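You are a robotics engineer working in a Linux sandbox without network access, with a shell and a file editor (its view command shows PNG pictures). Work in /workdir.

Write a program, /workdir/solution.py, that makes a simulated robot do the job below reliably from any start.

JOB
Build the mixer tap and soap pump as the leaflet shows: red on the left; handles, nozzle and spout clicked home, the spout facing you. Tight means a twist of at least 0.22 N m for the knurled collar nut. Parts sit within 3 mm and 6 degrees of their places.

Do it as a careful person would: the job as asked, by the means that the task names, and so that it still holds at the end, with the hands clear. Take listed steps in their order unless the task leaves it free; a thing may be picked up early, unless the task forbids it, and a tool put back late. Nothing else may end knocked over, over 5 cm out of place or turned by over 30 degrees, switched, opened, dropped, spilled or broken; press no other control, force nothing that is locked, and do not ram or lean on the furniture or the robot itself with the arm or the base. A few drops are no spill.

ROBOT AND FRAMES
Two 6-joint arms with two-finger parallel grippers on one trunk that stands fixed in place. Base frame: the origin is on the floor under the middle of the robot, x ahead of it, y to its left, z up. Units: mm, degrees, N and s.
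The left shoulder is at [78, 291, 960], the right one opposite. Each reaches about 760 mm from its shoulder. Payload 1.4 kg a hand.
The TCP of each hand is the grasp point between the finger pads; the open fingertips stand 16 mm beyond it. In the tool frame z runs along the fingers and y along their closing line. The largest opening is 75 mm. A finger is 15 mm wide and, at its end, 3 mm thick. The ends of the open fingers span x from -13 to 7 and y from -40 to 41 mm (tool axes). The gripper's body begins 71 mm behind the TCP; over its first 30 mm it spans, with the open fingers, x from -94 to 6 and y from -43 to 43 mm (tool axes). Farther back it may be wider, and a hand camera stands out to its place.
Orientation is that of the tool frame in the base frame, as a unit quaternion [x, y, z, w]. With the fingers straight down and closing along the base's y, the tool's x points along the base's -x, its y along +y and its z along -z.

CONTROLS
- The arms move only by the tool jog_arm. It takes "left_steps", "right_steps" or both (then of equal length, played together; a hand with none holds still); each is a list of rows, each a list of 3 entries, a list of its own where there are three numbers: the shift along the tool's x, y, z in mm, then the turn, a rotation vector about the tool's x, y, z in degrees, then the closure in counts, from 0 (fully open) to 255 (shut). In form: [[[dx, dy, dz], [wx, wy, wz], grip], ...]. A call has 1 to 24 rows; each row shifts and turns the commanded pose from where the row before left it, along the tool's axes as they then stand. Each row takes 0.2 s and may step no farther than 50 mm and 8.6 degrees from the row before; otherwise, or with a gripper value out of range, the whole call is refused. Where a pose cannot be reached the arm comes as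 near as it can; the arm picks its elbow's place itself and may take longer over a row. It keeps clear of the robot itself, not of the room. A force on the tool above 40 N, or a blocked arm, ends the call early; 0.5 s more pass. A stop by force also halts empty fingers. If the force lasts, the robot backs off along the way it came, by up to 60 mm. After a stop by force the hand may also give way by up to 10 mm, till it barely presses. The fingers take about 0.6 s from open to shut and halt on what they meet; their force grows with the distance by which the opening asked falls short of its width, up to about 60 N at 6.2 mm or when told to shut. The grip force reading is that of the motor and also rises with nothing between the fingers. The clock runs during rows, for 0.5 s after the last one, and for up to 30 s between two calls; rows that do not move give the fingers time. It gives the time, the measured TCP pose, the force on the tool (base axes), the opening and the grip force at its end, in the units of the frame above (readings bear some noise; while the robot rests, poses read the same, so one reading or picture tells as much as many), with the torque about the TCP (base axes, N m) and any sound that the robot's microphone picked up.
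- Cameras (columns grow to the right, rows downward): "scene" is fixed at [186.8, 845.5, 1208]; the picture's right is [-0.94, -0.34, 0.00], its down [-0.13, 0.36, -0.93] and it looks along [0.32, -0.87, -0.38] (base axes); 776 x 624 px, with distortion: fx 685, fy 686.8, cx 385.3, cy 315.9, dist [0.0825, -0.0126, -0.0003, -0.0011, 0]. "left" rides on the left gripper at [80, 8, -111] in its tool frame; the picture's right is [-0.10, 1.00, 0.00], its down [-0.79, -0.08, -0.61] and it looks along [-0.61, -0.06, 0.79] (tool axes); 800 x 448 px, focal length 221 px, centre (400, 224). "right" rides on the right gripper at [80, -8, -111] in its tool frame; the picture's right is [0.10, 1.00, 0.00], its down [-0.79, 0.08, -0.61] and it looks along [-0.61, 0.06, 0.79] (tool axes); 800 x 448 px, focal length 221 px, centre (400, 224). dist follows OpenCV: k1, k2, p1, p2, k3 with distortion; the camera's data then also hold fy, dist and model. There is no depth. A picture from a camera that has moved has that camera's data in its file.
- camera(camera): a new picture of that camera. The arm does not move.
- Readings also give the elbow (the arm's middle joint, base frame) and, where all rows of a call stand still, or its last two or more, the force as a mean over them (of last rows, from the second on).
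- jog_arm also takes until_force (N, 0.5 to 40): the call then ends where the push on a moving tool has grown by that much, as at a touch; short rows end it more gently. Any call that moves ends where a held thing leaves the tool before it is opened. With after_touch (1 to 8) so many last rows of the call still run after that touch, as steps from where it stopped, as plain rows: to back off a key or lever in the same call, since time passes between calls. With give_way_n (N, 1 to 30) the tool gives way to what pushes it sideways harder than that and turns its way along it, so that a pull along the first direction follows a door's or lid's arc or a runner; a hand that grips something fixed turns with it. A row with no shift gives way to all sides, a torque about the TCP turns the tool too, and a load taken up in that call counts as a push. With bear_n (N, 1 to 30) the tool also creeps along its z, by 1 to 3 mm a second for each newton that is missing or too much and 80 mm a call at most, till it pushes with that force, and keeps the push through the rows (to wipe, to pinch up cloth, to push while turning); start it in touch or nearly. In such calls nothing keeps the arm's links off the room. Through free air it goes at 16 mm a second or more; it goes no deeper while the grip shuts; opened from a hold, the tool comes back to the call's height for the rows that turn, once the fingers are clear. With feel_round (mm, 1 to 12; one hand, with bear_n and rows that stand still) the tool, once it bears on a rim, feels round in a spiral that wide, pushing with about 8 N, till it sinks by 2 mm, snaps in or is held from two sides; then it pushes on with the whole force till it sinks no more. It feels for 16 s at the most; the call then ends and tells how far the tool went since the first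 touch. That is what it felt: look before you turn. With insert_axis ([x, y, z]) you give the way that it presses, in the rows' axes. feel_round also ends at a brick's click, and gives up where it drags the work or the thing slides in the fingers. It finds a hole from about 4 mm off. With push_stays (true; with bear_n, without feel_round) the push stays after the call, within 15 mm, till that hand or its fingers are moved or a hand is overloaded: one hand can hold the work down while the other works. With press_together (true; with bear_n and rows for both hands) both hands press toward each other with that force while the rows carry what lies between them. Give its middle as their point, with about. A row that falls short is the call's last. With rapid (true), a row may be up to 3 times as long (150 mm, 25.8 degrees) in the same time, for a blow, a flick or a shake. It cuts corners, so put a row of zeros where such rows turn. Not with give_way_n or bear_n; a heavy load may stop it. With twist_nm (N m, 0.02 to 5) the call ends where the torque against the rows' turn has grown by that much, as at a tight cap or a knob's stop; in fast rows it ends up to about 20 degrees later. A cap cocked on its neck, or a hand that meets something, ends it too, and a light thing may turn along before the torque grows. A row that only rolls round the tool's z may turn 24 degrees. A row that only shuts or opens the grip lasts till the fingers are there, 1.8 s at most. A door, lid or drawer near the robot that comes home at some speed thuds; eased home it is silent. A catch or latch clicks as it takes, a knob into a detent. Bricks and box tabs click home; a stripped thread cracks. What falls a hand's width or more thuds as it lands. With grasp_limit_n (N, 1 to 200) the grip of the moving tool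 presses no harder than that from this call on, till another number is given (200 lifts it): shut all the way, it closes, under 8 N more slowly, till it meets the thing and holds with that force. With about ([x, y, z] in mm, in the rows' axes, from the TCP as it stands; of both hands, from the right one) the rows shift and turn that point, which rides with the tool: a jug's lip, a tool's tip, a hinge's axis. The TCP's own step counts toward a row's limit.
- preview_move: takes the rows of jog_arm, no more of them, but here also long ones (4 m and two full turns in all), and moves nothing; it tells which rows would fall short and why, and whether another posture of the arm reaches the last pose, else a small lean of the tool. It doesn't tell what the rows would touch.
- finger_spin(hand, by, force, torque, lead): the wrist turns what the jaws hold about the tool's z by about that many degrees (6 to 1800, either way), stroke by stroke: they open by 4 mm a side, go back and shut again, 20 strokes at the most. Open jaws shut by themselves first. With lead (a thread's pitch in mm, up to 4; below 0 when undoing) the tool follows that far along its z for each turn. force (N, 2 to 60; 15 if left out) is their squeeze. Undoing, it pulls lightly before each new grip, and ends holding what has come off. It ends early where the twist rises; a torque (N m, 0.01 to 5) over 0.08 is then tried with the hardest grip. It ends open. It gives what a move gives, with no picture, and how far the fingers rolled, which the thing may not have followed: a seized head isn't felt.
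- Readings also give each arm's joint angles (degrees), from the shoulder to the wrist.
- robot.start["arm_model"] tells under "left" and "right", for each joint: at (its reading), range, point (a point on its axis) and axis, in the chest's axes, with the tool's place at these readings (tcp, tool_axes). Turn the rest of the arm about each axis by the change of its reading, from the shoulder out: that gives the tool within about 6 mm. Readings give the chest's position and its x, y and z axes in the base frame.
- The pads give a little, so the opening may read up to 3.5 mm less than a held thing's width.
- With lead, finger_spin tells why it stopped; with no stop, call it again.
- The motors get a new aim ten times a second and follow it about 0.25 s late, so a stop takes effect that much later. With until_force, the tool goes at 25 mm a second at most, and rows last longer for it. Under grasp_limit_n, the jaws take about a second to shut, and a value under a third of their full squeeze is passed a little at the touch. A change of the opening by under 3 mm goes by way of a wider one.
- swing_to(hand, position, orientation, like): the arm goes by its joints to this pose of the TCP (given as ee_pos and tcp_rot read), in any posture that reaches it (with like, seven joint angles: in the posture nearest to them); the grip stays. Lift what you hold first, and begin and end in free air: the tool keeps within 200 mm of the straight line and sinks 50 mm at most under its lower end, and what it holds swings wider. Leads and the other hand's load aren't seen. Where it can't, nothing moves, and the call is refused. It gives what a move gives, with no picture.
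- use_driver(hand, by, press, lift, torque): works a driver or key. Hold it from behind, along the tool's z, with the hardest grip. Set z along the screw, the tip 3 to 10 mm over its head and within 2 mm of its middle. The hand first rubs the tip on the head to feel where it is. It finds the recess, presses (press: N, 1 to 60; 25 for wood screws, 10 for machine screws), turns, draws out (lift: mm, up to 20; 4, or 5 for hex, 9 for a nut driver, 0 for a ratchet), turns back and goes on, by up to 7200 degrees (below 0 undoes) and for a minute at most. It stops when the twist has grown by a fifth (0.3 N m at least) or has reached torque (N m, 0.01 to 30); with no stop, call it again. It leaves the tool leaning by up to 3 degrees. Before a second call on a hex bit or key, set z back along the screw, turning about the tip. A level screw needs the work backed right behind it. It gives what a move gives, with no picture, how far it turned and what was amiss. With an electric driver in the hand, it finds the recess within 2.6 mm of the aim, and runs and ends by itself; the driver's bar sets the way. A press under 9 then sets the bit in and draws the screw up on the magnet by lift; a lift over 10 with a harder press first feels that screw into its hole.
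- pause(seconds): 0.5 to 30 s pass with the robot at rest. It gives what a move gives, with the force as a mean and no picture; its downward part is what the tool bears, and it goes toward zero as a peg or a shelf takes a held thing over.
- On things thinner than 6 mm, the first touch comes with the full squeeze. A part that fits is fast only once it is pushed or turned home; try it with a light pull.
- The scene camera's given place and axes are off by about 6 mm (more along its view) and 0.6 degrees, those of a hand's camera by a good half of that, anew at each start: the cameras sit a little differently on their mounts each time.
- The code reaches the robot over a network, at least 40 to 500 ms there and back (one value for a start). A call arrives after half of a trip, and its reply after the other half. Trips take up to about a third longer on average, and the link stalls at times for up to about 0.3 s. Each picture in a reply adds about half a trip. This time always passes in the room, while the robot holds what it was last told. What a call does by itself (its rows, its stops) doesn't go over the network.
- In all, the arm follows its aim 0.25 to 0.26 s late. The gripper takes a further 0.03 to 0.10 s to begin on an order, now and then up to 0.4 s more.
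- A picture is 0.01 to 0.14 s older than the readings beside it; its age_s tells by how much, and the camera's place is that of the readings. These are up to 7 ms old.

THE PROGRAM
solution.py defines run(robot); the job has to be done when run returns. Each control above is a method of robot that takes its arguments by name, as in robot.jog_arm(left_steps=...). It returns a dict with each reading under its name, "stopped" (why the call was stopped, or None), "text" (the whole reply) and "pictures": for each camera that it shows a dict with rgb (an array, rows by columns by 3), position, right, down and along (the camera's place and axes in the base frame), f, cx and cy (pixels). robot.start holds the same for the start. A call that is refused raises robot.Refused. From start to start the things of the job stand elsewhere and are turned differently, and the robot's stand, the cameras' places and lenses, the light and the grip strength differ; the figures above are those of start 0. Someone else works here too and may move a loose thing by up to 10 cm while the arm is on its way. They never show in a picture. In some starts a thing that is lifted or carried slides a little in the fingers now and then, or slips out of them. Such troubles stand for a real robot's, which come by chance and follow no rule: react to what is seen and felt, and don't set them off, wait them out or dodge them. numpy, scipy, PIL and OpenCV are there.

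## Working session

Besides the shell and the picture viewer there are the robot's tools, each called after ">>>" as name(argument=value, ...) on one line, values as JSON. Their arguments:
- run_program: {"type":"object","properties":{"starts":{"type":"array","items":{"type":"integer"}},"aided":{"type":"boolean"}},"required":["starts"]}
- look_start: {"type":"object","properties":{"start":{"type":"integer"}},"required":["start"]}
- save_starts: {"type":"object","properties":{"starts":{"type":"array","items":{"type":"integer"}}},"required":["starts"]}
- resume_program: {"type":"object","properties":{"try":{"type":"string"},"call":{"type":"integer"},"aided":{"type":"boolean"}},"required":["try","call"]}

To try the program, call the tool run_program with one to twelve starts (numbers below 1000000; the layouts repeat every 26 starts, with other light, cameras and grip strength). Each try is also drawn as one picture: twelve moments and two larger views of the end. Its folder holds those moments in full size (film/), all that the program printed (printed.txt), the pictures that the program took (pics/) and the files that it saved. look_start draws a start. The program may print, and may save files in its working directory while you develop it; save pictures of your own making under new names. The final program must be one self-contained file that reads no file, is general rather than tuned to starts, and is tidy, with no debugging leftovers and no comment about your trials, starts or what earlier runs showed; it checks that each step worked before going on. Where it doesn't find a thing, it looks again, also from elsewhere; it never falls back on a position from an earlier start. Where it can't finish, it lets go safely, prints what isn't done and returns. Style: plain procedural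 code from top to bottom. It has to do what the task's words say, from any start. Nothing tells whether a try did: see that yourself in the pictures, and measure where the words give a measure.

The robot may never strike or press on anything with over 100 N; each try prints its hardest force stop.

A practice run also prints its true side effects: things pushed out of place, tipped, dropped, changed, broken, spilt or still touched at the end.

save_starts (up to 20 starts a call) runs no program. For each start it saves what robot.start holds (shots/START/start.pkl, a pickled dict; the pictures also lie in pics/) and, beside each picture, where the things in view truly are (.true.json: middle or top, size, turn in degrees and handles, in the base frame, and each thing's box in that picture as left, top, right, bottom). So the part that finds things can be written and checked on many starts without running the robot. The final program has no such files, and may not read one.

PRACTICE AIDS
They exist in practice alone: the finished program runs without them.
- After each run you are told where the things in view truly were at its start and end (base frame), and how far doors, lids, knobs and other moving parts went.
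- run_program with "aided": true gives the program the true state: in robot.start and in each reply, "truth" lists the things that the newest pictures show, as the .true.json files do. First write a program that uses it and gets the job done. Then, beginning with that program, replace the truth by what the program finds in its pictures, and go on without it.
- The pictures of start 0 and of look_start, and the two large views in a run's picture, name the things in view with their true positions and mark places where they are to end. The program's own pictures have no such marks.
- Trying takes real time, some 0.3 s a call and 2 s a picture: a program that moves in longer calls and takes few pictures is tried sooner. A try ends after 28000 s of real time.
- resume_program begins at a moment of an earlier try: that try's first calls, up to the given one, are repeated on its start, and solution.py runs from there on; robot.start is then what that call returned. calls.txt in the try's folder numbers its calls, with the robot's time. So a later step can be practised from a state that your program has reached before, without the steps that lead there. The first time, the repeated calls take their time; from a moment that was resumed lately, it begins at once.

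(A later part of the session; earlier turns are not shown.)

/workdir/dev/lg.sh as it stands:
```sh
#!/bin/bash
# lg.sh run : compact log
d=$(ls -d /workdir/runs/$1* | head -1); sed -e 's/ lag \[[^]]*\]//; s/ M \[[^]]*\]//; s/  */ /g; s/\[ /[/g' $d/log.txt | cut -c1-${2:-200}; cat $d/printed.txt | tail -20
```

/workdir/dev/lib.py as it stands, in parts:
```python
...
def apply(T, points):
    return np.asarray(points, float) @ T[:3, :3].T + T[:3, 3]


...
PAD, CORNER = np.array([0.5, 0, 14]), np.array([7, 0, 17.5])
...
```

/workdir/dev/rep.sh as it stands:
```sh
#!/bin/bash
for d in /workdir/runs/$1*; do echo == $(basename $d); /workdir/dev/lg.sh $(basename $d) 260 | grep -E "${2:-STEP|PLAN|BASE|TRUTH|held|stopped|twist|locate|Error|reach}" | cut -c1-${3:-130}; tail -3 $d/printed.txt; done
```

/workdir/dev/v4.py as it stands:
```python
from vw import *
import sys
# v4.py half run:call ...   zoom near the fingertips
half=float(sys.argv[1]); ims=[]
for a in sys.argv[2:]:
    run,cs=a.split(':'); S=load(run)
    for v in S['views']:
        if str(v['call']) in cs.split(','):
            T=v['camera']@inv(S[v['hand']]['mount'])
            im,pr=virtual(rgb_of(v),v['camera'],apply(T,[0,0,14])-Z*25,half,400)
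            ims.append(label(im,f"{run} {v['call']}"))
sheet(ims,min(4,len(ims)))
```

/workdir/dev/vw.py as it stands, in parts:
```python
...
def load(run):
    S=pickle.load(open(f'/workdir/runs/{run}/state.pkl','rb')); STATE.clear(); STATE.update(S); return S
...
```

>>> run_program(starts=[1,9], aided=true)

```text
start 1: the program ran to its end; ended at 318 s after 158 calls; force stops 0; side effects: tap valve blue is still touched; picture: runs/018_start1/film.png
truly, at the start (base frame, mm): red tap cartridge middle [349.0, 291.0, 755.0], turned -107.0 degrees; valve shroud middle [487.0, 321.0, 742.0], turned -93.0 degrees; blue tap cartridge middle [366.0, 188.0, 755.0], turned -111.0 degrees; valve shroud middle [467.0, 206.0, 742.0], turned -58.0 degrees; spout bush middle [342.0, -366.0, 747.0], turned -103.0 degrees; spout trim ring middle [429.0, -385.0, 736.0], turned -67.0 degrees; soap pump flange middle [370.0, -275.0, 760.0], turned -90.0 degrees; soap pump middle [440.0, -275.0, 778.0], turned -90.0 degrees; knurled collar nut middle [417.0, 296.0, 737.0], turned -95.0 degrees; red cross handle middle [683.0, 277.0, 744.0], turned -77.0 degrees; knurled collar nut middle [412.0, 107.0, 737.0], turned -69.0 degrees; blue cross handle middle [624.0, 174.0, 744.0], turned -36.0 degrees; swivel spout middle [559.0, -313.0, 842.0], turned 50.0 degrees; soap nozzle middle [568.0, -437.0, 742.0], turned 107.0 degrees
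truly, at the end (base frame, mm): red tap cartridge middle [540.0, 89.0, 856.0], turned -134.0 degrees; valve shroud middle [487.0, 321.0, 742.0], turned -93.0 degrees; blue tap cartridge middle [365.0, 187.0, 756.0], turned -111.0 degrees; valve shroud middle [467.0, 206.0, 742.0], turned -58.0 degrees; spout bush middle [541.0, 15.0, 848.0], turned -61.0 degrees; spout trim ring middle [429.0, -385.0, 736.0], turned -67.0 degrees; soap pump flange middle [540.0, -154.0, 795.0], turned -83.0 degrees; soap pump middle [440.0, -275.0, 778.0], turned -90.0 degrees; knurled collar nut middle [417.0, 296.0, 737.0], turned -95.0 degrees; red cross handle middle [683.0, 277.0, 744.0], turned -77.0 degrees; knurled collar nut middle [412.0, 107.0, 737.0], turned -69.0 degrees; blue cross handle middle [624.0, 174.0, 744.0], turned -36.0 degrees; swivel spout middle [559.0, -313.0, 842.0], turned 50.0 degrees; soap nozzle middle [568.0, -437.0, 742.0], turned 107.0 degrees
no grip

start 9: the program ran to its end; ended at 257 s after 151 calls; force stops 0; side effects: tap valve blue is still touched; picture: runs/018_start9/film.png
truly, at the start (base frame, mm): red tap cartridge middle [369.0, 316.0, 755.0], turned -70.0 degrees; valve shroud middle [480.0, 281.0, 742.0], turned -84.0 degrees; blue tap cartridge middle [376.0, 142.0, 755.0], turned -121.0 degrees; valve shroud middle [543.0, 191.0, 742.0], turned -114.0 degrees; spout bush middle [339.0, -330.0, 747.0], turned -102.0 degrees; spout trim ring middle [411.0, -402.0, 736.0], turned -75.0 degrees; soap pump flange middle [370.0, -275.0, 760.0], turned -90.0 degrees; soap pump middle [440.0, -275.0, 778.0], turned -90.0 degrees; knurled collar nut middle [424.0, 354.0, 737.0], turned -84.0 degrees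; red cross handle middle [572.0, 305.0, 744.0], turned -80.0 degrees; knurled collar nut middle [410.0, 212.0, 737.0], turned -91.0 degrees; blue cross handle middle [644.0, 205.0, 744.0], turned -41.0 degrees; swivel spout middle [559.0, -313.0, 842.0], turned 50.0 degrees; soap nozzle middle [516.0, -413.0, 742.0], turned 72.0 degrees
truly, at the end (base frame, mm): red tap cartridge middle [540.0, 89.0, 856.0], turned -101.0 degrees; valve shroud middle [480.0, 281.0, 742.0], turned -84.0 degrees; blue tap cartridge middle [369.0, 137.0, 757.0], turned -107.0 degrees; valve shroud middle [543.0, 191.0, 742.0], turned -114.0 degrees; spout bush middle [540.0, 15.0, 848.0], turned -102.0 degrees; spout trim ring middle [411.0, -402.0, 736.0], turned -75.0 degrees; soap pump flange middle [541.0, -155.0, 795.0], turned -80.0 degrees; soap pump middle [440.0, -275.0, 778.0], turned -90.0 degrees; knurled collar nut middle [424.0, 354.0, 737.0], turned -84.0 degrees; red cross handle middle [572.0, 305.0, 744.0], turned -80.0 degrees; knurled collar nut middle [367.0, 242.0, 737.0], turned -100.0 degrees; blue cross handle middle [644.0, 205.0, 744.0], turned -41.0 degrees; swivel spout middle [559.0, -313.0, 842.0], turned 50.0 degrees; soap nozzle middle [516.0, -413.0, 742.0], turned 72.0 degrees; leaflet middle [771.0, -10.0, 943.0], turned -90.0 degrees
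no grip
```

```bash
cd /workdir; dev/rep.sh 018
```

```text
== 018_start1
STEP flange
PLAN flange right True [0. -170. -19.6] 10.000000000000014 20.000000000000014 29.999999999999993
 locate [-0.29 -1.71 -0. ] 360.0 0.48
 locate [0.09 -0.34 -0.05] -0.0 0.63
 held [0.19 0.33 0. -0.9 -0.27 1.16] [0.55 0.43] at [-3.05 -170.9 11.31] [0.74 0.23]
 TRUTH soap pump flange [0. -170. 27.] tilt 0 yaw -81.0 [4. 49.]
 BASE -23.6
 TRUTH soap pump flange [1. -170. 0.] tilt 0 yaw -81.0 [-22. 22.]
 TRUTH soap pump flange [0. -169. 0.] tilt 0 yaw -83.0 [-22. 22.]
STEP bush
PLAN bush right True [0. 0. 39.2] -2.999999999999986 40.0 29.999999999999993
 locate [0.57 -2.19 -0. ] -0.0 0.74
 locate [-0.2 -0.46 0.56] -0.0 0.76
 held [0.07 0.56 0. -0.32 -0.11 1.55] [0.57 0.52] at [-3.39 -1.5 72.1 ] [1.08 1.04]
 TRUTH spout bush [0. 0. 84.] tilt 1 yaw -61.0 [66. 102.]
 BASE 35.1
 TRUTH spout bush [1. 0. 54.] tilt 1 yaw -61.0 [36. 72.]
 TRUTH spout bush [1. 0. 53.] tilt 0 yaw -61.0 [36. 71.]
STEP red cartridge
PLAN red cartridge left True [0. 75. 39.] -7.0 -30.000000000000007 29.999999999999993
 locate [1.72 1.37 -0. ] 0.0 0.7
 locate [-0.58 -0.37 1.64] 0.0 0.59
 115 l 237.2 [-194.7 276.6 -18.1] h-7 t30.3 F [0.02, 0.1, 0.2] w 13.2 5.3 {'grasp_limit_n': 7} stopped in row 2 (left hand): the h
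 held [0.58 2.34 0. -0.98 -0.49 2.95] [0.47 0.6 ] at [-3.78 77.96 72.22] [2.28 -1.89]
 TRUTH red tap cartridge [-1. 75. 86.] tilt 2 yaw -134.0 [60. 112.]
 BASE 37.5
 TRUTH red tap cartridge [0. 75. 62.] tilt 2 yaw -134.0 [36. 88.]
 TRUTH red tap cartridge [0. 74. 61.] tilt 0 yaw -134.0 [36. 87.]
STEP blue cartridge
PLAN blue cartridge right True [0. -75. 39.] 59.0 30.000000000000014 29.999999999999993
 locate [0.04 4.55 0. ] -0.0 0.62
 locate [0.67 -0.49 0.09] -0.0 0.55
no grip
== 018_start9
STEP flange
PLAN flange right True [0. -170. -19.6] 0.0 10.0 29.999999999999993
 locate [-3.07 0.27 -0. ] 360.0 0.51
 locate [-0.82 -2.46 2.33] -0.0 0.61
 held [-0.29 0.32 -0. 3.62 -0.14 -2.62] [0.55 0.53] at [1.05 -167.91 9.33] [0.43 0.37]
 TRUTH soap pump flange [0. -170. 25.] tilt 0 yaw -80.0 [3. 48.]
 BASE -22.6
 TRUTH soap pump flange [1. -170. 0.] tilt 0 yaw -80.0 [-22. 22.]
 TRUTH soap pump flange [1. -170. 0.] tilt 0 yaw -80.0 [-22. 22.]
STEP bush
PLAN bush right True [0. 0. 39.2] 27.999999999999986 30.000000000000014 34.999999999999986
 locate [-0.59 -0.8 -0. ] -0.0 0.74
 locate [0.66 -1.03 -0.26] -0.0 0.82
 held [-0.13 0.57 -0. -1.47 -0.04 0.78] [0.59 0.53] at [-3.89 -1.62 73.64] [0.36 0.58]
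 TRUTH spout bush [0. 0. 82.] tilt 0 yaw -101.0 [64. 99.]
 BASE 35.5
 TRUTH spout bush [0. 0. 54.] tilt 1 yaw -102.0 [37. 72.]
 TRUTH spout bush [0. 0. 53.] tilt 0 yaw -102.0 [36. 71.]
STEP red cartridge
PLAN red cartridge left True [0. 75. 39.] 0.0 -30.000000000000007 30.00000000000003
 locate [2. 2.87 -0. ] 0.0 0.71
 locate [-1. -0.52 3.01] 0.0 0.6
 held [1.1 1.46 0. -1.73 -0.71 2.18] [0.45 0.59] at [-3.69 78.33 73.01] [0.69 -1.71]
 TRUTH red tap cartridge [0. 76. 89.] tilt 2 yaw -101.0 [63. 115.]
 BASE 38.3
 TRUTH red tap cartridge [0. 75. 62.] tilt 2 yaw -101.0 [36. 88.]
 TRUTH red tap cartridge [0. 74. 61.] tilt 0 yaw -101.0 [36. 87.]
STEP blue cartridge
PLAN blue cartridge right True [0. -75. 39.] 49.0 19.999999999999986 29.999999999999993
 locate [2.28 5.35 -0. ] -0.0 0.64
 locate [0.2 0.17 -0.91] -0.0 0.59
no grip
```

```bash
cd /workdir; for s in 1 9; do dev/lg.sh 018_start$s 200 | tail -14 | cut -c1-150; done; cd dev; python3 - <<'E'
from vw import *
for run in ('018_start1','018_start9'):
    S=load(run); print([v['call'] for v in S['views']][-2:], len(S['views']))
    for l in S['log'][-4:]:
        for t in l['truth']:
            if 'blue tap' in t['name']: print(l['call'], np.array(t['centre'])-[540,15,795], t['tilt'], l['true'][:3,3], apply(l['true'],PAD))
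E
python3 v4.py 45 018_start1:151,154 018_start9:144,147
```

```text
PLAN blue cartridge right True [0. -75. 39.] 59.0 30.000000000000014 29.999999999999993
 travel [-285.73 367.34 214.15] height 140 8.7 [7.2 260.4]
 149 l 301.2 [-285.6 366.9 213.8] h19 t15.0 F [0.4, 0.3, -0.2] w 26.2 0.1 
 travel [-164.51 188.8 55.66] height -100 10.8 [58.8 53.2]
 150 r 304.9 [-164.3 189.2 55.9] h59 t30.3 F [-1.34, -2.06, -0.08] w 32.0 0.0 
 locate [0.04 4.55 0. ] -0.0 0.62
 152 r 306.8 [-176.3 174.5 32.7] h59 t30.1 F [1.4, 1.5, -0.9] w 32.0 0.1 
 153 r 309.3 [-176.8 172.5 8.7] h59 t29.9 F [0.13, -0.01, 0.34] w 32.0 0.1 
 locate [0.67 -0.49 0.09] -0.0 0.55
 155 r 312.1 [-176.3 171. -20.8] h59 t29.7 F [-1.03, -1.22, 0.47] w 32.0 0.0 
 156 r 314.7 [-176.6 171.8 -20.9] h59 t29.9 F [-0.26, -0.45, 0.34] w 22.6 7.0 {'grasp_limit_n': 7} 
 157 r 316.1 [-176.8 171.9 -20.8] h59 t29.9 F [-0.44, 0.04, 0.08] w 22.1 23.6 {'grasp_limit_n': 25} 
 158 r 317.5 [-177. 172.1 -20.7] h59 t29.9 F [0.09, 0.12, 0.5] w 21.6 51.6 {'grasp_limit_n': 200} 
no grip
PLAN blue cartridge right True [0. -75. 39.] 49.0 19.999999999999986 29.999999999999993
 travel [-301.05 380.01 192.79] height 140 8.8 [7.5 239. ]
 142 l 242.8 [-300.9 378.9 192. ] h19 t15.0 F [0.9, -0.9, 0.0] w 26.7 0.1 
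 travel [-138.79 156.01 55.66] height -100 8.6 [61. 62.1]
 143 r 246.2 [-140.5 153. 58.7] h49 t29.8 F [-0.08, 0.71, 0.39] w 32.2 0.0 
 locate [2.28 5.35 -0. ] -0.0 0.64
 145 r 247.8 [-166.6 126. 33.6] h49 t30.2 F [-1.4, -1.2, -0.6] w 32.2 0.1 
 146 r 250.0 [-166.4 126. 11.6] h49 t30.2 F [-0.13, 0.27, 0.34] w 32.2 0.1 
 locate [0.2 0.17 -0.91] -0.0 0.59
 148 r 252.2 [-165.3 128. -20.1] h49 t29.9 F [-0.48, -0.05, 0.38] w 32.2 0.1 
 149 r 255.0 [-164. 130.1 -19.6] h49 t30.4 F [0.29, 0.52, 0.09] w 0.0 26.1 {'grasp_limit_n': 7} 
 150 r 256.1 [-164. 130.1 -19.7] h49 t30.4 F [-0.35, -0.38, 0.07] w 0.0 26.2 {'grasp_limit_n': 25} 
 151 r 257.1 [-163.9 130.1 -19.7] h49 t30.4 F [-0.34, -0.27, -0.11] w 0.0 26.0 {'grasp_limit_n': 200} 
no grip
[151, 154] 48
155 [-174.  173.  -40.] 0 [-176.33  170.96  -20.85] [-173.02  176.57  -33.26]
156 [-175.  172.  -39.] 0 [-176.61  171.78  -20.91] [-173.34  177.43  -33.3 ]
157 [-175.  172.  -39.] 0 [-176.81  171.88  -20.84] [-173.55  177.56  -33.22]
158 [-175.  172.  -39.] 0 [-177.    172.08  -20.74] [-173.74  177.75  -33.12]
[144, 147] 45
148 [-164.  127.  -40.] 0 [-165.34  128.02  -20.07] [-161.06  132.97  -32.45]
149 [-171.  122.  -38.] 13 [-163.98  130.08  -19.61] [-159.63  135.12  -31.93]
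150 [-171.  122.  -38.] 13 [-163.98  130.08  -19.71] [-159.63  135.12  -32.03]
151 [-171.  122.  -38.] 13 [-163.88  130.08  -19.71] [-159.52  135.12  -32.03]
```

View /workdir/pics/a.png

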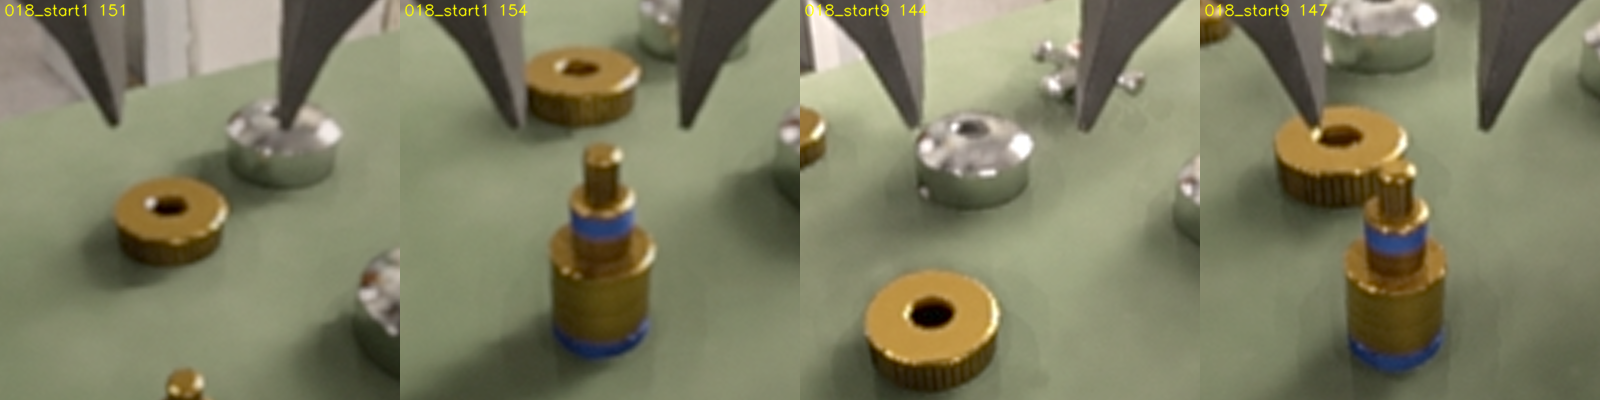

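```bash
cd /workdir/dev; ls -la . src; wc -l src/*.py; cat src/a_geometry.py src/b_shapes.py src/b_tparts.py
```

```text
.:
total 236
drwxr-xr-x 3 agent agent  4096 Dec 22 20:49 .
drwxr-xr-x 7 agent agent  4096 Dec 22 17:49 ..
-rw-r--r-- 1 agent agent  3323 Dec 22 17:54 base0.py
-rw-r--r-- 1 agent agent   572 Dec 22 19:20 build.py
-rw-r--r-- 1 agent agent   503 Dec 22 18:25 c1.py
-rw-r--r-- 1 agent agent  5678 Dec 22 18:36 dims.py
-rw-r--r-- 1 agent agent  6110 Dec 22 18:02 ef.py
-rw-r--r-- 1 agent agent  1157 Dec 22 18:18 f1.py
-rw-r--r-- 1 agent agent  5057 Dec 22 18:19 f2.py
-rw-r--r-- 1 agent agent  1160 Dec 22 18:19 f3.py
-rw-r--r-- 1 agent agent  1776 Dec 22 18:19 fing.pkl
-rw-r--r-- 1 agent agent   902 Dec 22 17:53 geo.py
-rw-r--r-- 1 agent agent   749 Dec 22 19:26 k1.py
-rw-r--r-- 1 agent agent  1366 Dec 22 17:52 kin.py
-rw-r--r-- 1 agent agent   915 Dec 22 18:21 l1.py
-rwxr-xr-x 1 agent agent   208 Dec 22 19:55 lg.sh
-rw-r--r-- 1 agent agent 51850 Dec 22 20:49 lib.py
-rw-r--r-- 1 agent agent   789 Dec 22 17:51 mont.py
-rw-r--r-- 1 agent agent   223 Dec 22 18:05 par.pkl
-rw-r--r-- 1 agent agent   597 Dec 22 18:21 r1.py
-rwxr-xr-x 1 agent agent   232 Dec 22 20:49 rep.sh
-rw-r--r-- 1 agent agent   993 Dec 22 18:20 s1.py
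drwxr-xr-x 2 agent agent  4096 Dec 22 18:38 src
-rw-r--r-- 1 agent agent   849 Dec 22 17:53 t1.py
-rw-r--r-- 1 agent agent  1203 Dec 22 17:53 t2.py
-rw-r--r-- 1 agent agent  1079 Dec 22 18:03 t3.py
-rw-r--r-- 1 agent agent  1226 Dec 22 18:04 t4.py
-rw-r--r-- 1 agent agent   463 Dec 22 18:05 t5.py
-rw-r--r-- 1 agent agent  2035 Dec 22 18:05 t6.py
-rw-r--r-- 1 agent agent   431 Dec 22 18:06 t7.py
-rw-r--r-- 1 agent agent  1596 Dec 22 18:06 t8.py
-rw-r--r-- 1 agent agent   438 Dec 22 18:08 t9.py
-rw-r--r-- 1 agent agent   459 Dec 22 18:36 v1.py
-rw-r--r-- 1 agent agent   530 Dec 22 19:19 v2.py
-rw-r--r-- 1 agent agent   462 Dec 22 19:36 v3.py
-rw-r--r-- 1 agent agent   458 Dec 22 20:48 v4.py
-rw-r--r-- 1 agent agent  1349 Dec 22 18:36 vw.py
-rw-r--r-- 1 agent agent  2123 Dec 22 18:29 x1.py
-rw-r--r-- 1 agent agent   589 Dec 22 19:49 x2.py
-rw-r--r-- 1 agent agent  1449 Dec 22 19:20 x3.py
-rw-r--r-- 1 agent agent   557 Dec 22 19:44 x4.py
-rw-r--r-- 1 agent agent   989 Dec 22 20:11 x5.py
-rw-r--r-- 1 agent agent  2367 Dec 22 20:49 xlib.py
-rw-r--r-- 1 agent agent   842 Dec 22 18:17 zoom.py

src:
total 80
drwxr-xr-x 2 agent agent  4096 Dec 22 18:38 .
drwxr-xr-x 3 agent agent  4096 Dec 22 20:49 ..
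-rw-r--r-- 1 agent agent  4425 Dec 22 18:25 a_geometry.py
-rw-r--r-- 1 agent agent  8390 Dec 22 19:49 b_shapes.py
-rw-r--r-- 1 agent agent  2703 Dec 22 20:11 b_tparts.py
-rw-r--r-- 1 agent agent  7011 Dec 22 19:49 c_vision.py
-rw-r--r-- 1 agent agent  2861 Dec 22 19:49 d_motion.py
-rw-r--r-- 1 agent agent  1954 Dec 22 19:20 dbg.py
-rw-r--r-- 1 agent agent  6442 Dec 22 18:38 e_calibrate.py
-rw-r--r-- 1 agent agent  5453 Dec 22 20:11 f_plan.py
-rw-r--r-- 1 agent agent 12611 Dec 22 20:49 g_handle.py
  140 src/a_geometry.py
  158 src/b_shapes.py
   40 src/b_tparts.py
  139 src/c_vision.py
   80 src/d_motion.py
   20 src/dbg.py
  131 src/e_calibrate.py
  105 src/f_plan.py
  271 src/g_handle.py
 1084 total
"""Builds the mixer tap and the soap pump.

All places are in the tap's frame: the origin is on the deck under the spout socket, x points away
from the robot, y to the left and z up. Units are mm, degrees and N. Poses are 4 x 4 matrices.
"""
import cv2
import numpy as np
from scipy.optimize import least_squares
from scipy.spatial.transform import Rotation
import pickle, time, os  #D
np.set_printoptions(precision=2, suppress=True, linewidth=220)  #D


class Unfinished(Exception):
    """A step could not be done."""


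# ---------------------------------------------------------------- poses

X, Y, Z = np.eye(3)
DOWN = np.diag([-1.0, 1.0, -1.0])


def unit(v):
    return v / np.maximum(np.linalg.norm(v, axis=-1, keepdims=True), 1e-9)


def turn(vector):
    return Rotation.from_rotvec(vector, degrees=True).as_matrix()


def turn_of(T):
    return Rotation.from_matrix(T[:3, :3]).as_rotvec(degrees=True)


def pose(place=(0, 0, 0), axes=np.eye(3)):
    T = np.eye(4)
    T[:3, :3], T[:3, 3] = axes, place
    return T


def inv(T):
    return pose(-T[:3, 3] @ T[:3, :3], T[:3, :3].T)


def apply(T, points):
    return np.asarray(points, float) @ T[:3, :3].T + T[:3, 3]


def nudge(six):
    """The pose of three turns and three shifts."""
    return pose(six[3:6], turn(six[:3]))


def gap(A, B):
    """The three turns and three shifts that lead from A to B, in A's axes."""
    D = inv(A) @ B
    return np.r_[turn_of(D), D[:3, 3]]


def shifted(T, by):
    return pose(by) @ T


def swung(T, point, angle):
    """T turned about the upright line through a point."""
    return pose(point, turn(Z * angle)) @ pose(-np.asarray(point, float)) @ T


def aim(heading, tilt):
    """Tool axes with a level closing line and the fingers tilted from straight down toward a heading."""
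    return turn(Z * heading) @ turn(-Y * tilt) @ DOWN


def heading_of(v):
    return np.degrees(np.arctan2(v[1], v[0]))


def wrap(angle, period=360):
    return (angle + period / 2) % period - period / 2


def grid(*axes):
    return np.stack(np.meshgrid(*axes, indexing='ij'), -1).reshape(-1, len(axes)).astype(float)


# ---------------------------------------------------------------- the arms' geometry

SIDE = {'left': 1, 'right': -1}
OTHER = {'left': 'right', 'right': 'left'}
UPPER_ARM, FOREARM, WRIST, TOOL = 264.0, np.array([245.0, 0, 60]), 74.0, np.array([44.0, 0, 166.3])
STATE = {}


def forward(joints):
    """The tool's pose, seen from the arm's foot, for yaw, three pitches, side bend and roll."""
    A = turn(Z * joints[0])
    place = A @ [20, 0, 0]
    for pitch, link in ((joints[1], Z * UPPER_ARM), (joints[2] - 90, FOREARM), (joints[3] - 90, -Z * WRIST)):
        A = A @ turn(Y * pitch)
        place = place + A @ link
    A = A @ turn(X * joints[4]) @ turn(Z * joints[5])
    return pose(place - A @ TOOL, A @ DOWN)


def inverse(T):
    """The joint angles for a tool pose seen from the arm's foot; the elbow is straight if it is too far."""
    wrist = apply(T, TOOL * [-1, 0, -1])
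    yaw = heading_of(wrist)
    back = turn(-Z * yaw)
    pitch, bend, roll = Rotation.from_matrix(back @ T[:3, :3] @ DOWN).as_euler('YXZ', degrees=True)
    x, _, z = back @ wrist + turn(Y * pitch) @ (Z * WRIST) - [20, 0, 0]
    a, b = UPPER_ARM, np.linalg.norm(FOREARM)
    elbow = np.arccos(np.clip((x * x + z * z - a * a - b * b) / (2 * a * b), -1, 1))
    shoulder = np.degrees(np.arctan2(x, z) - np.arctan2(b * np.sin(elbow), a + b * np.cos(elbow)))
    elbow = np.degrees(elbow + np.arctan2(FOREARM[2], FOREARM[0]))
    return np.array([yaw, shoulder, elbow, pitch - shoulder - elbow + 180, bend, roll])


def true_pose(hand, joints, errors=None):
    """Where the tool really is in the tap's frame at these joint readings."""
    arm = STATE[hand]
    errors = arm['errors'] if errors is None else errors
    return arm['foot'] @ nudge(errors[6:12]) @ forward(joints + errors[:6]) @ nudge(errors[12:])


def joints_for(hand, T):
    arm = STATE[hand]
    errors = arm['errors']
    return inverse(inv(arm['foot'] @ nudge(errors[6:12])) @ T @ inv(nudge(errors[12:]))) - errors[:6]


def reachable(hand, T, elbow=30):
    q = joints_for(hand, T)
    return q[2] - max(0, -STATE[hand]['errors'][2]) > elbow and abs(q[3]) < 85 and abs(q[4]) < 80 and abs(q[5]) < 113


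def outward(hand, place):
    """The heading from the arm's foot to a place."""
    return heading_of(np.asarray(place)[:2] - STATE[hand]['foot'][:2, 3])


# ---------------------------------------------------------------- shapes
# A shape holds cones (end, radius, end, radius), rims (middle, axis, radius), straight edges (end, end)
# and boxes (lowest corner, highest corner). Boxes are used in the tap's frame only.

def shape(cones=(), rims=(), edges=(), boxes=()):
    kinds = zip(('cones', 'rims', 'edges', 'boxes'), (cones, rims, edges, boxes), (8, 7, 6, 6))
    return {name: np.array(rows, float).reshape(-1, width) for name, rows, width in kinds}


def joined(*shapes):
    return {name: np.vstack([s[name] for s in (shape(),) + shapes]) for name in shape()}


def placed(s, T):
    cones, rims, edges = s['cones'], s['rims'], s['edges']
    return shape(np.c_[apply(T, cones[:, :3]), cones[:, 3], apply(T, cones[:, 4:7]), cones[:, 7]],
                 np.c_[apply(T, rims[:, :3]), rims[:, 3:6] @ T[:3, :3].T, rims[:, 6]],
                 np.c_[apply(T, edges[:, :3]), apply(T, edges[:, 3:])], s['boxes'])


def turned(profile, rims=()):
    """A round shape about z from the (radius, z) corners of its outline and those of its visible rims."""
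    cones = [[0, 0, z0, r0, 0, 0, z1, r1] for (r0, z0), (r1, z1) in zip(profile, profile[1:]) if z1 > z0]
    return shape(cones, [[0, 0, z, 0, 0, 1, r] for r, z in rims])


def block(low, high):
    corners = grid(*zip(low, high))
    edges = [np.r_[a, b] for i, a in enumerate(corners) for b in corners[:i] if np.sum(a != b) == 1]
    return shape(edges=edges, boxes=[np.r_[low, high]])


def outline(s, eye, spacing):
    """Points on the edges and silhouettes of a shape as seen from eye, and the directions they run in."""
    a, ra, b, rb = s['cones'][:, :3], s['cones'][:, 3:4], s['cones'][:, 4:7], s['cones'][:, 7:]
    axis = unit(b - a)
    along = np.sum((eye - a) * axis, 1, keepdims=True)
    toward = eye - a - along * axis
    slope = (rb - ra) / np.linalg.norm(b - a, axis=1, keepdims=True)
    cosine = (ra + slope * along) / np.maximum(np.linalg.norm(toward, axis=1, keepdims=True), 1e-6)
    seen = np.abs(cosine[:, 0]) < 1
    sideways = np.cross(axis, unit(toward)) * np.sqrt(np.maximum(1 - cosine ** 2, 0))
    edges = [s['edges']]
    for out in (unit(toward) * cosine + sideways, unit(toward) * cosine - sideways):
        edges.append(np.c_[a + ra * out, b + rb * out][seen])
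    edges = np.vstack(edges)
    run = edges[:, 3:] - edges[:, :3]
    i, part = spread_over(np.linalg.norm(run, axis=1) / spacing)
    points, directions = edges[i, :3] + part * run[i], unit(run[i])
    i, part = spread_over(2 * np.pi * s['rims'][:, 6] / spacing)
    rims = s['rims'][i]
    u = unit(np.cross(rims[:, 3:6], [0.6, 0.7, 0.3]))
    v = np.cross(rims[:, 3:6], u)
    cos, sin = np.cos(2 * np.pi * part), np.sin(2 * np.pi * part)
    return (np.vstack([points, rims[:, :3] + rims[:, 6:] * (cos * u + sin * v)]),
            np.vstack([directions, cos * v - sin * u]))


def spread_over(amounts):
    """For so many samples per item: each sample's item and its fraction of the way along it."""
    counts = np.maximum(np.round(amounts), 1).astype(int)
    item = np.repeat(np.arange(len(counts)), counts)
    rank = np.arange(len(item)) - (np.cumsum(counts) - counts)[item]
    return item, ((rank + 0.5) / counts[item])[:, None]


def hidden(points, eye, s, skin=0.35):
    """Which points the shape hides from eye."""
    rays = eye - points
    rays[np.abs(rays) < 1e-9] = 1e-9
    covered = np.zeros(len(points), bool)
    for box in s['boxes']:
        u, v = (box[:3] + skin - points) / rays, (box[3:] - skin - points) / rays
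        covered |= np.minimum(np.maximum(u, v).min(1), 1) > np.maximum(np.minimum(u, v).max(1), 0)
    for cone in s['cones']:
        length = np.linalg.norm(cone[4:7] - cone[:3])
        axis, slope = (cone[4:7] - cone[:3]) / length, (cone[7] - cone[3]) / length
        start = points - cone[:3]
        height, climb = start @ axis, rays @ axis + 1e-9
        trim = min(skin, length / 3)
        u, v = (trim - height) / climb, (length - trim - height) / climb
        first, last = np.maximum(np.minimum(u, v), 0), np.minimum(np.maximum(u, v), 1)
        radius, growth = cone[3] - skin + slope * height, slope * climb
        qa = np.sum(rays * rays, 1) - climb ** 2 - growth ** 2
        qb = np.sum(start * rays, 1) - height * climb - radius * growth
        qc = np.sum(start * start, 1) - height ** 2 - radius ** 2
        t = np.array([first, last, np.clip(-qb / np.maximum(qa, 1e-9), first, last)])
        covered |= (last > first) & ((qa * t * t + 2 * qb * t + qc).min(0) < 0)
    return covered


def distances(points, s):
    """How far each point is from the shape; below 0 inside it."""
    nearest = np.full(len(points), 1e4)
    for box in s['boxes']:
        out = np.maximum(box[:3] - points, points - box[3:])
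        nearest = np.minimum(nearest, np.linalg.norm(np.maximum(out, 0), axis=1) + np.minimum(out.max(1), 0))
    for cone in s['cones']:
        length = np.linalg.norm(cone[4:7] - cone[:3])
        start = points - cone[:3]
        height = start @ (cone[4:7] - cone[:3]) / length
        radius = cone[3] + (cone[7] - cone[3]) * np.clip(height / length, 0, 1)
        side = np.sqrt(np.maximum(np.sum(start * start, 1) - height ** 2, 0)) - radius
        end = np.maximum(-height, height - length)
        nearest = np.minimum(nearest, np.hypot(np.maximum(side, 0), np.maximum(end, 0))
                             + np.minimum(np.maximum(side, end), 0))
    return nearest


TABLE = -65.0
VALVE = turned([(28.1, 0), (28.1, 1.5), (24.5, 1.5), (24.5, 50), (16.2, 50), (16.2, 61.4)],
               [(28.1, 1), (24.5, 50), (16.2, 61.4), (12.2, 61.4)])
TAP = joined(block((-60, -215, -25), (60, 125, 0)), placed(VALVE, pose((0, 75, 0))), placed(VALVE, pose((0, -75, 0))),
             turned([(21, 10), (21, 62.2)], [(21, 62.2), (13.55, 62.2)]),
             shape(rims=[[0, -170, 0, 0, 0, 1, 12.1]], boxes=[[-11, -75, 14, 11, 75, 36]]))

# The left hand's visible finger edges in the tool's frame, when shut: finger, least opening, two ends.
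FINGER_EDGES = np.array([
    [-1, 0, 6.3, -2.2, 15.2, 7.1, -6.6, -12.7], [-1, 0, 7.1, -6.6, -12.7, 6.4, -24.6, -53.4],
    [-1, 0, 6.4, -24.6, -53.4, 4.5, -25.8, -60.1], [-1, 0, 4.5, -25.8, -60.1, 5.0, -4.9, -60.5],
    [-1, 10, 5.6, 0.7, 15.7, 5.5, -3.7, -53.6], [-1, 15, -6.8, 0.3, 15.5, -44.0, -1.9, -23.9],
    [-1, 60, 4.5, -25.8, -60.1, -45.6, -23.6, -61.2], [-1, 60, 5.0, -4.9, -60.5, -16.0, -5.4, -60.1],
    [-1, 0, 6.3, -2.2, 15.2, 5.6, 0.7, 15.7], [1, 0, 6.3, 2.3, 15.2, 5.6, -0.7, 15.7],
    [1, 0, 6.3, 2.3, 15.2, 7.2, 6.7, -12.6], [1, 0, 7.2, 6.7, -12.6, 5.0, 22.1, -44.7],
    [1, 50, 4.6, 23.9, -49.5, 3.3, 24.8, -67.8], [1, 60, 3.3, 24.8, -67.8, -38.3, 25.2, -67.4],
    [1, 15, -6.8, -0.3, 15.5, -45.5, 1.6, -27.8], [1, 50, 5.9, -31.0, -62.3, 6.1, -13.7, -62.5],
    [1, 50, 2.8, -35.4, -66.7, 4.9, -35.0, -72.0]])
BODY = np.vstack([grid([-94, 7], [-46, 46], [-61, -101]), grid([-12], [-34, 34], [-130])])
# Cuts through a finger from its tip to its root: z, far x, thickness.
FINGER_CUTS = np.array([[16, -7, 2.5], [9, -13, 3.5], [2, -20, 4.6], [-5, -26, 5.7], [-13, -34, 7], [-24, -44, 12],
                        [-35, -55, 17.5], [-47, -67, 23], [-60, -80, 26], [-72, -92, 26]])


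def finger_shape(hand, width):
    rows = FINGER_EDGES[FINGER_EDGES[:, 1] <= width]
    ends = rows[:, 2:] + rows[:, :1] * width / 2 * np.r_[Y, Y]
    return shape(edges=ends * np.tile([1, SIDE[hand], 1], 2))


def finger_points(side, width, cuts=FINGER_CUTS):
    return np.array([[x, side * (width / 2 + y), z] for z, far, thick in cuts
                     for x in np.linspace(7, far, 4) for y in (0, thick)])


def finger_clouds(side, width):
    return [finger_points(side, width, cuts) for cuts in (FINGER_CUTS[:5], FINGER_CUTS[4:])]


def hand_balls(hand, width):
    """The fingers, gripper body, wrist and camera as balls in the tool's frame: middles and radii."""
    fingers = np.vstack([finger_points(1, width), finger_points(-1, width)])
    body = grid(np.linspace(-84, -4, 5), np.linspace(-35, 35, 4), [-72, -92])
    wrist = np.array([[-44, 0, -125], [-44, 0, -165], [-60, 0, -215]])
    camera = np.array([[88, 9 * SIDE[hand], -121], [55, 6 * SIDE[hand], -124], [20, 3 * SIDE[hand], -126]])
    radii = np.r_[np.zeros(len(fingers)), np.full(len(body), 11), 36, 45, 55, 23, 10, 10]
    return np.vstack([fingers, body, wrist, camera]), radii


# ---------------------------------------------------------------- the parts

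def rod(points, radii):
    return shape([np.r_[a, ra, b, rb] for a, ra, b, rb in zip(points, radii, points[1:], radii[1:])])


CARTRIDGE = turned([(11.9, 0), (11.9, 23), (7.2, 23), (7.2, 38), (4.2, 38), (4.2, 51)],
                   [(11.9, 0), (11.9, 4), (11.9, 23), (7.2, 23), (7.2, 30), (7.2, 35.5), (7.2, 37.7), (4.0, 51)])
NUT = turned([(21.2, 0), (21.2, 13.3), (20.3, 14.2)], [(21.2, 0.3), (21.2, 13.3), (20.3, 14.2), (7.8, 14.2)])
SHROUD = turned([(24.4, 0), (24.4, 18.1), (17.3, 23.5), (8, 25.2)], [(24.4, 0), (24.4, 18.1), (17.3, 23.5), (8, 25.2)])
RING = turned([(21.1, 0), (21.1, 11.2), (19.7, 13.1)], [(21.1, 0), (21.1, 11.2), (19.7, 13.1), (10.6, 13.1)])
BUSH = turned([(12.2, 0), (12.2, 26), (17, 26), (17, 35)], [(12.2, 0.7), (17, 26), (17, 35), (11.1, 35)])
SPOKE = rod([[x, 0, 16.8] for x in (11.8, 24.1, 27, 30.8, 32.7)], [4.7, 3.8, 6.1, 6.1, 3.3])
HANDLE = joined(turned([(11.8, 0), (11.8, 24.5), (10.4, 27.1)], [(11.8, 0), (11.8, 24.5), (10.4, 27.1), (7.7, 27.5)]),
                *[placed(SPOKE, pose(axes=turn(Z * angle))) for angle in (0, 90, 180, 270)])
NOZZLE = joined(turned([(12.5, 0), (12.5, 21.7), (10.7, 24.1)], [(12.5, 0), (12.5, 21.7), (10.7, 24.1)]),
                rod([[12.5, 0, 18.4], [47, 0, 18.4], [53, 0, 12.6]], [3, 3, 3]))
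FLANGE = turned([(11.5, 0), (11.5, 22.8), (19.9, 22.8), (19.9, 29.4), (14.5, 29.4), (14.5, 44)],
                [(11.5, 0.5), (19.9, 22.8), (19.9, 29.4), (14.5, 31.6), (14.5, 44), (9.8, 44)])
PUMP = turned([(8, 0), (8, 52.6), (12.6, 52.6), (12.6, 63.4), (6.4, 63.4), (6.4, 67.9), (4.2, 67.9), (4.2, 79)],
              [(12.6, 52.6), (12.6, 63.4), (6.4, 64.5), (6.4, 67.9), (4.2, 79)])

ANY = np.arange(0, 360, 10)

# For each kind of part: its shape, the width at which it is gripped, the height of the fingers' lowest corner,
# the headings from which it may be gripped, the turns that leave it looking the same and how far to lift it free.
ROUND = dict(sides=ANY, turns=ANY, lift=35)
KINDS = {
    'cartridge': dict(ROUND, shape=CARTRIDGE, width=14.4, corner=27),
    'nut': dict(ROUND, shape=NUT, width=42.4, corner=3),
    'shroud': dict(ROUND, shape=SHROUD, width=48.8, corner=5),
    'ring': dict(ROUND, shape=RING, width=42.2, corner=3),
    'bush': dict(ROUND, shape=BUSH, width=34, corner=26.5),
    'flange': dict(ROUND, shape=FLANGE, width=29, corner=33),
    'pump': dict(ROUND, shape=PUMP, width=25.2, corner=54.5, lift=70),
    'handle': dict(shape=HANDLE, width=65.4, corner=10, sides=ANY[::9], turns=ANY[::9], lift=35),
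    'nozzle': dict(shape=NOZZLE, width=25, corner=6, sides=ANY[np.abs(wrap(ANY, 180)) <= 40], turns=[0], lift=35),
}
```

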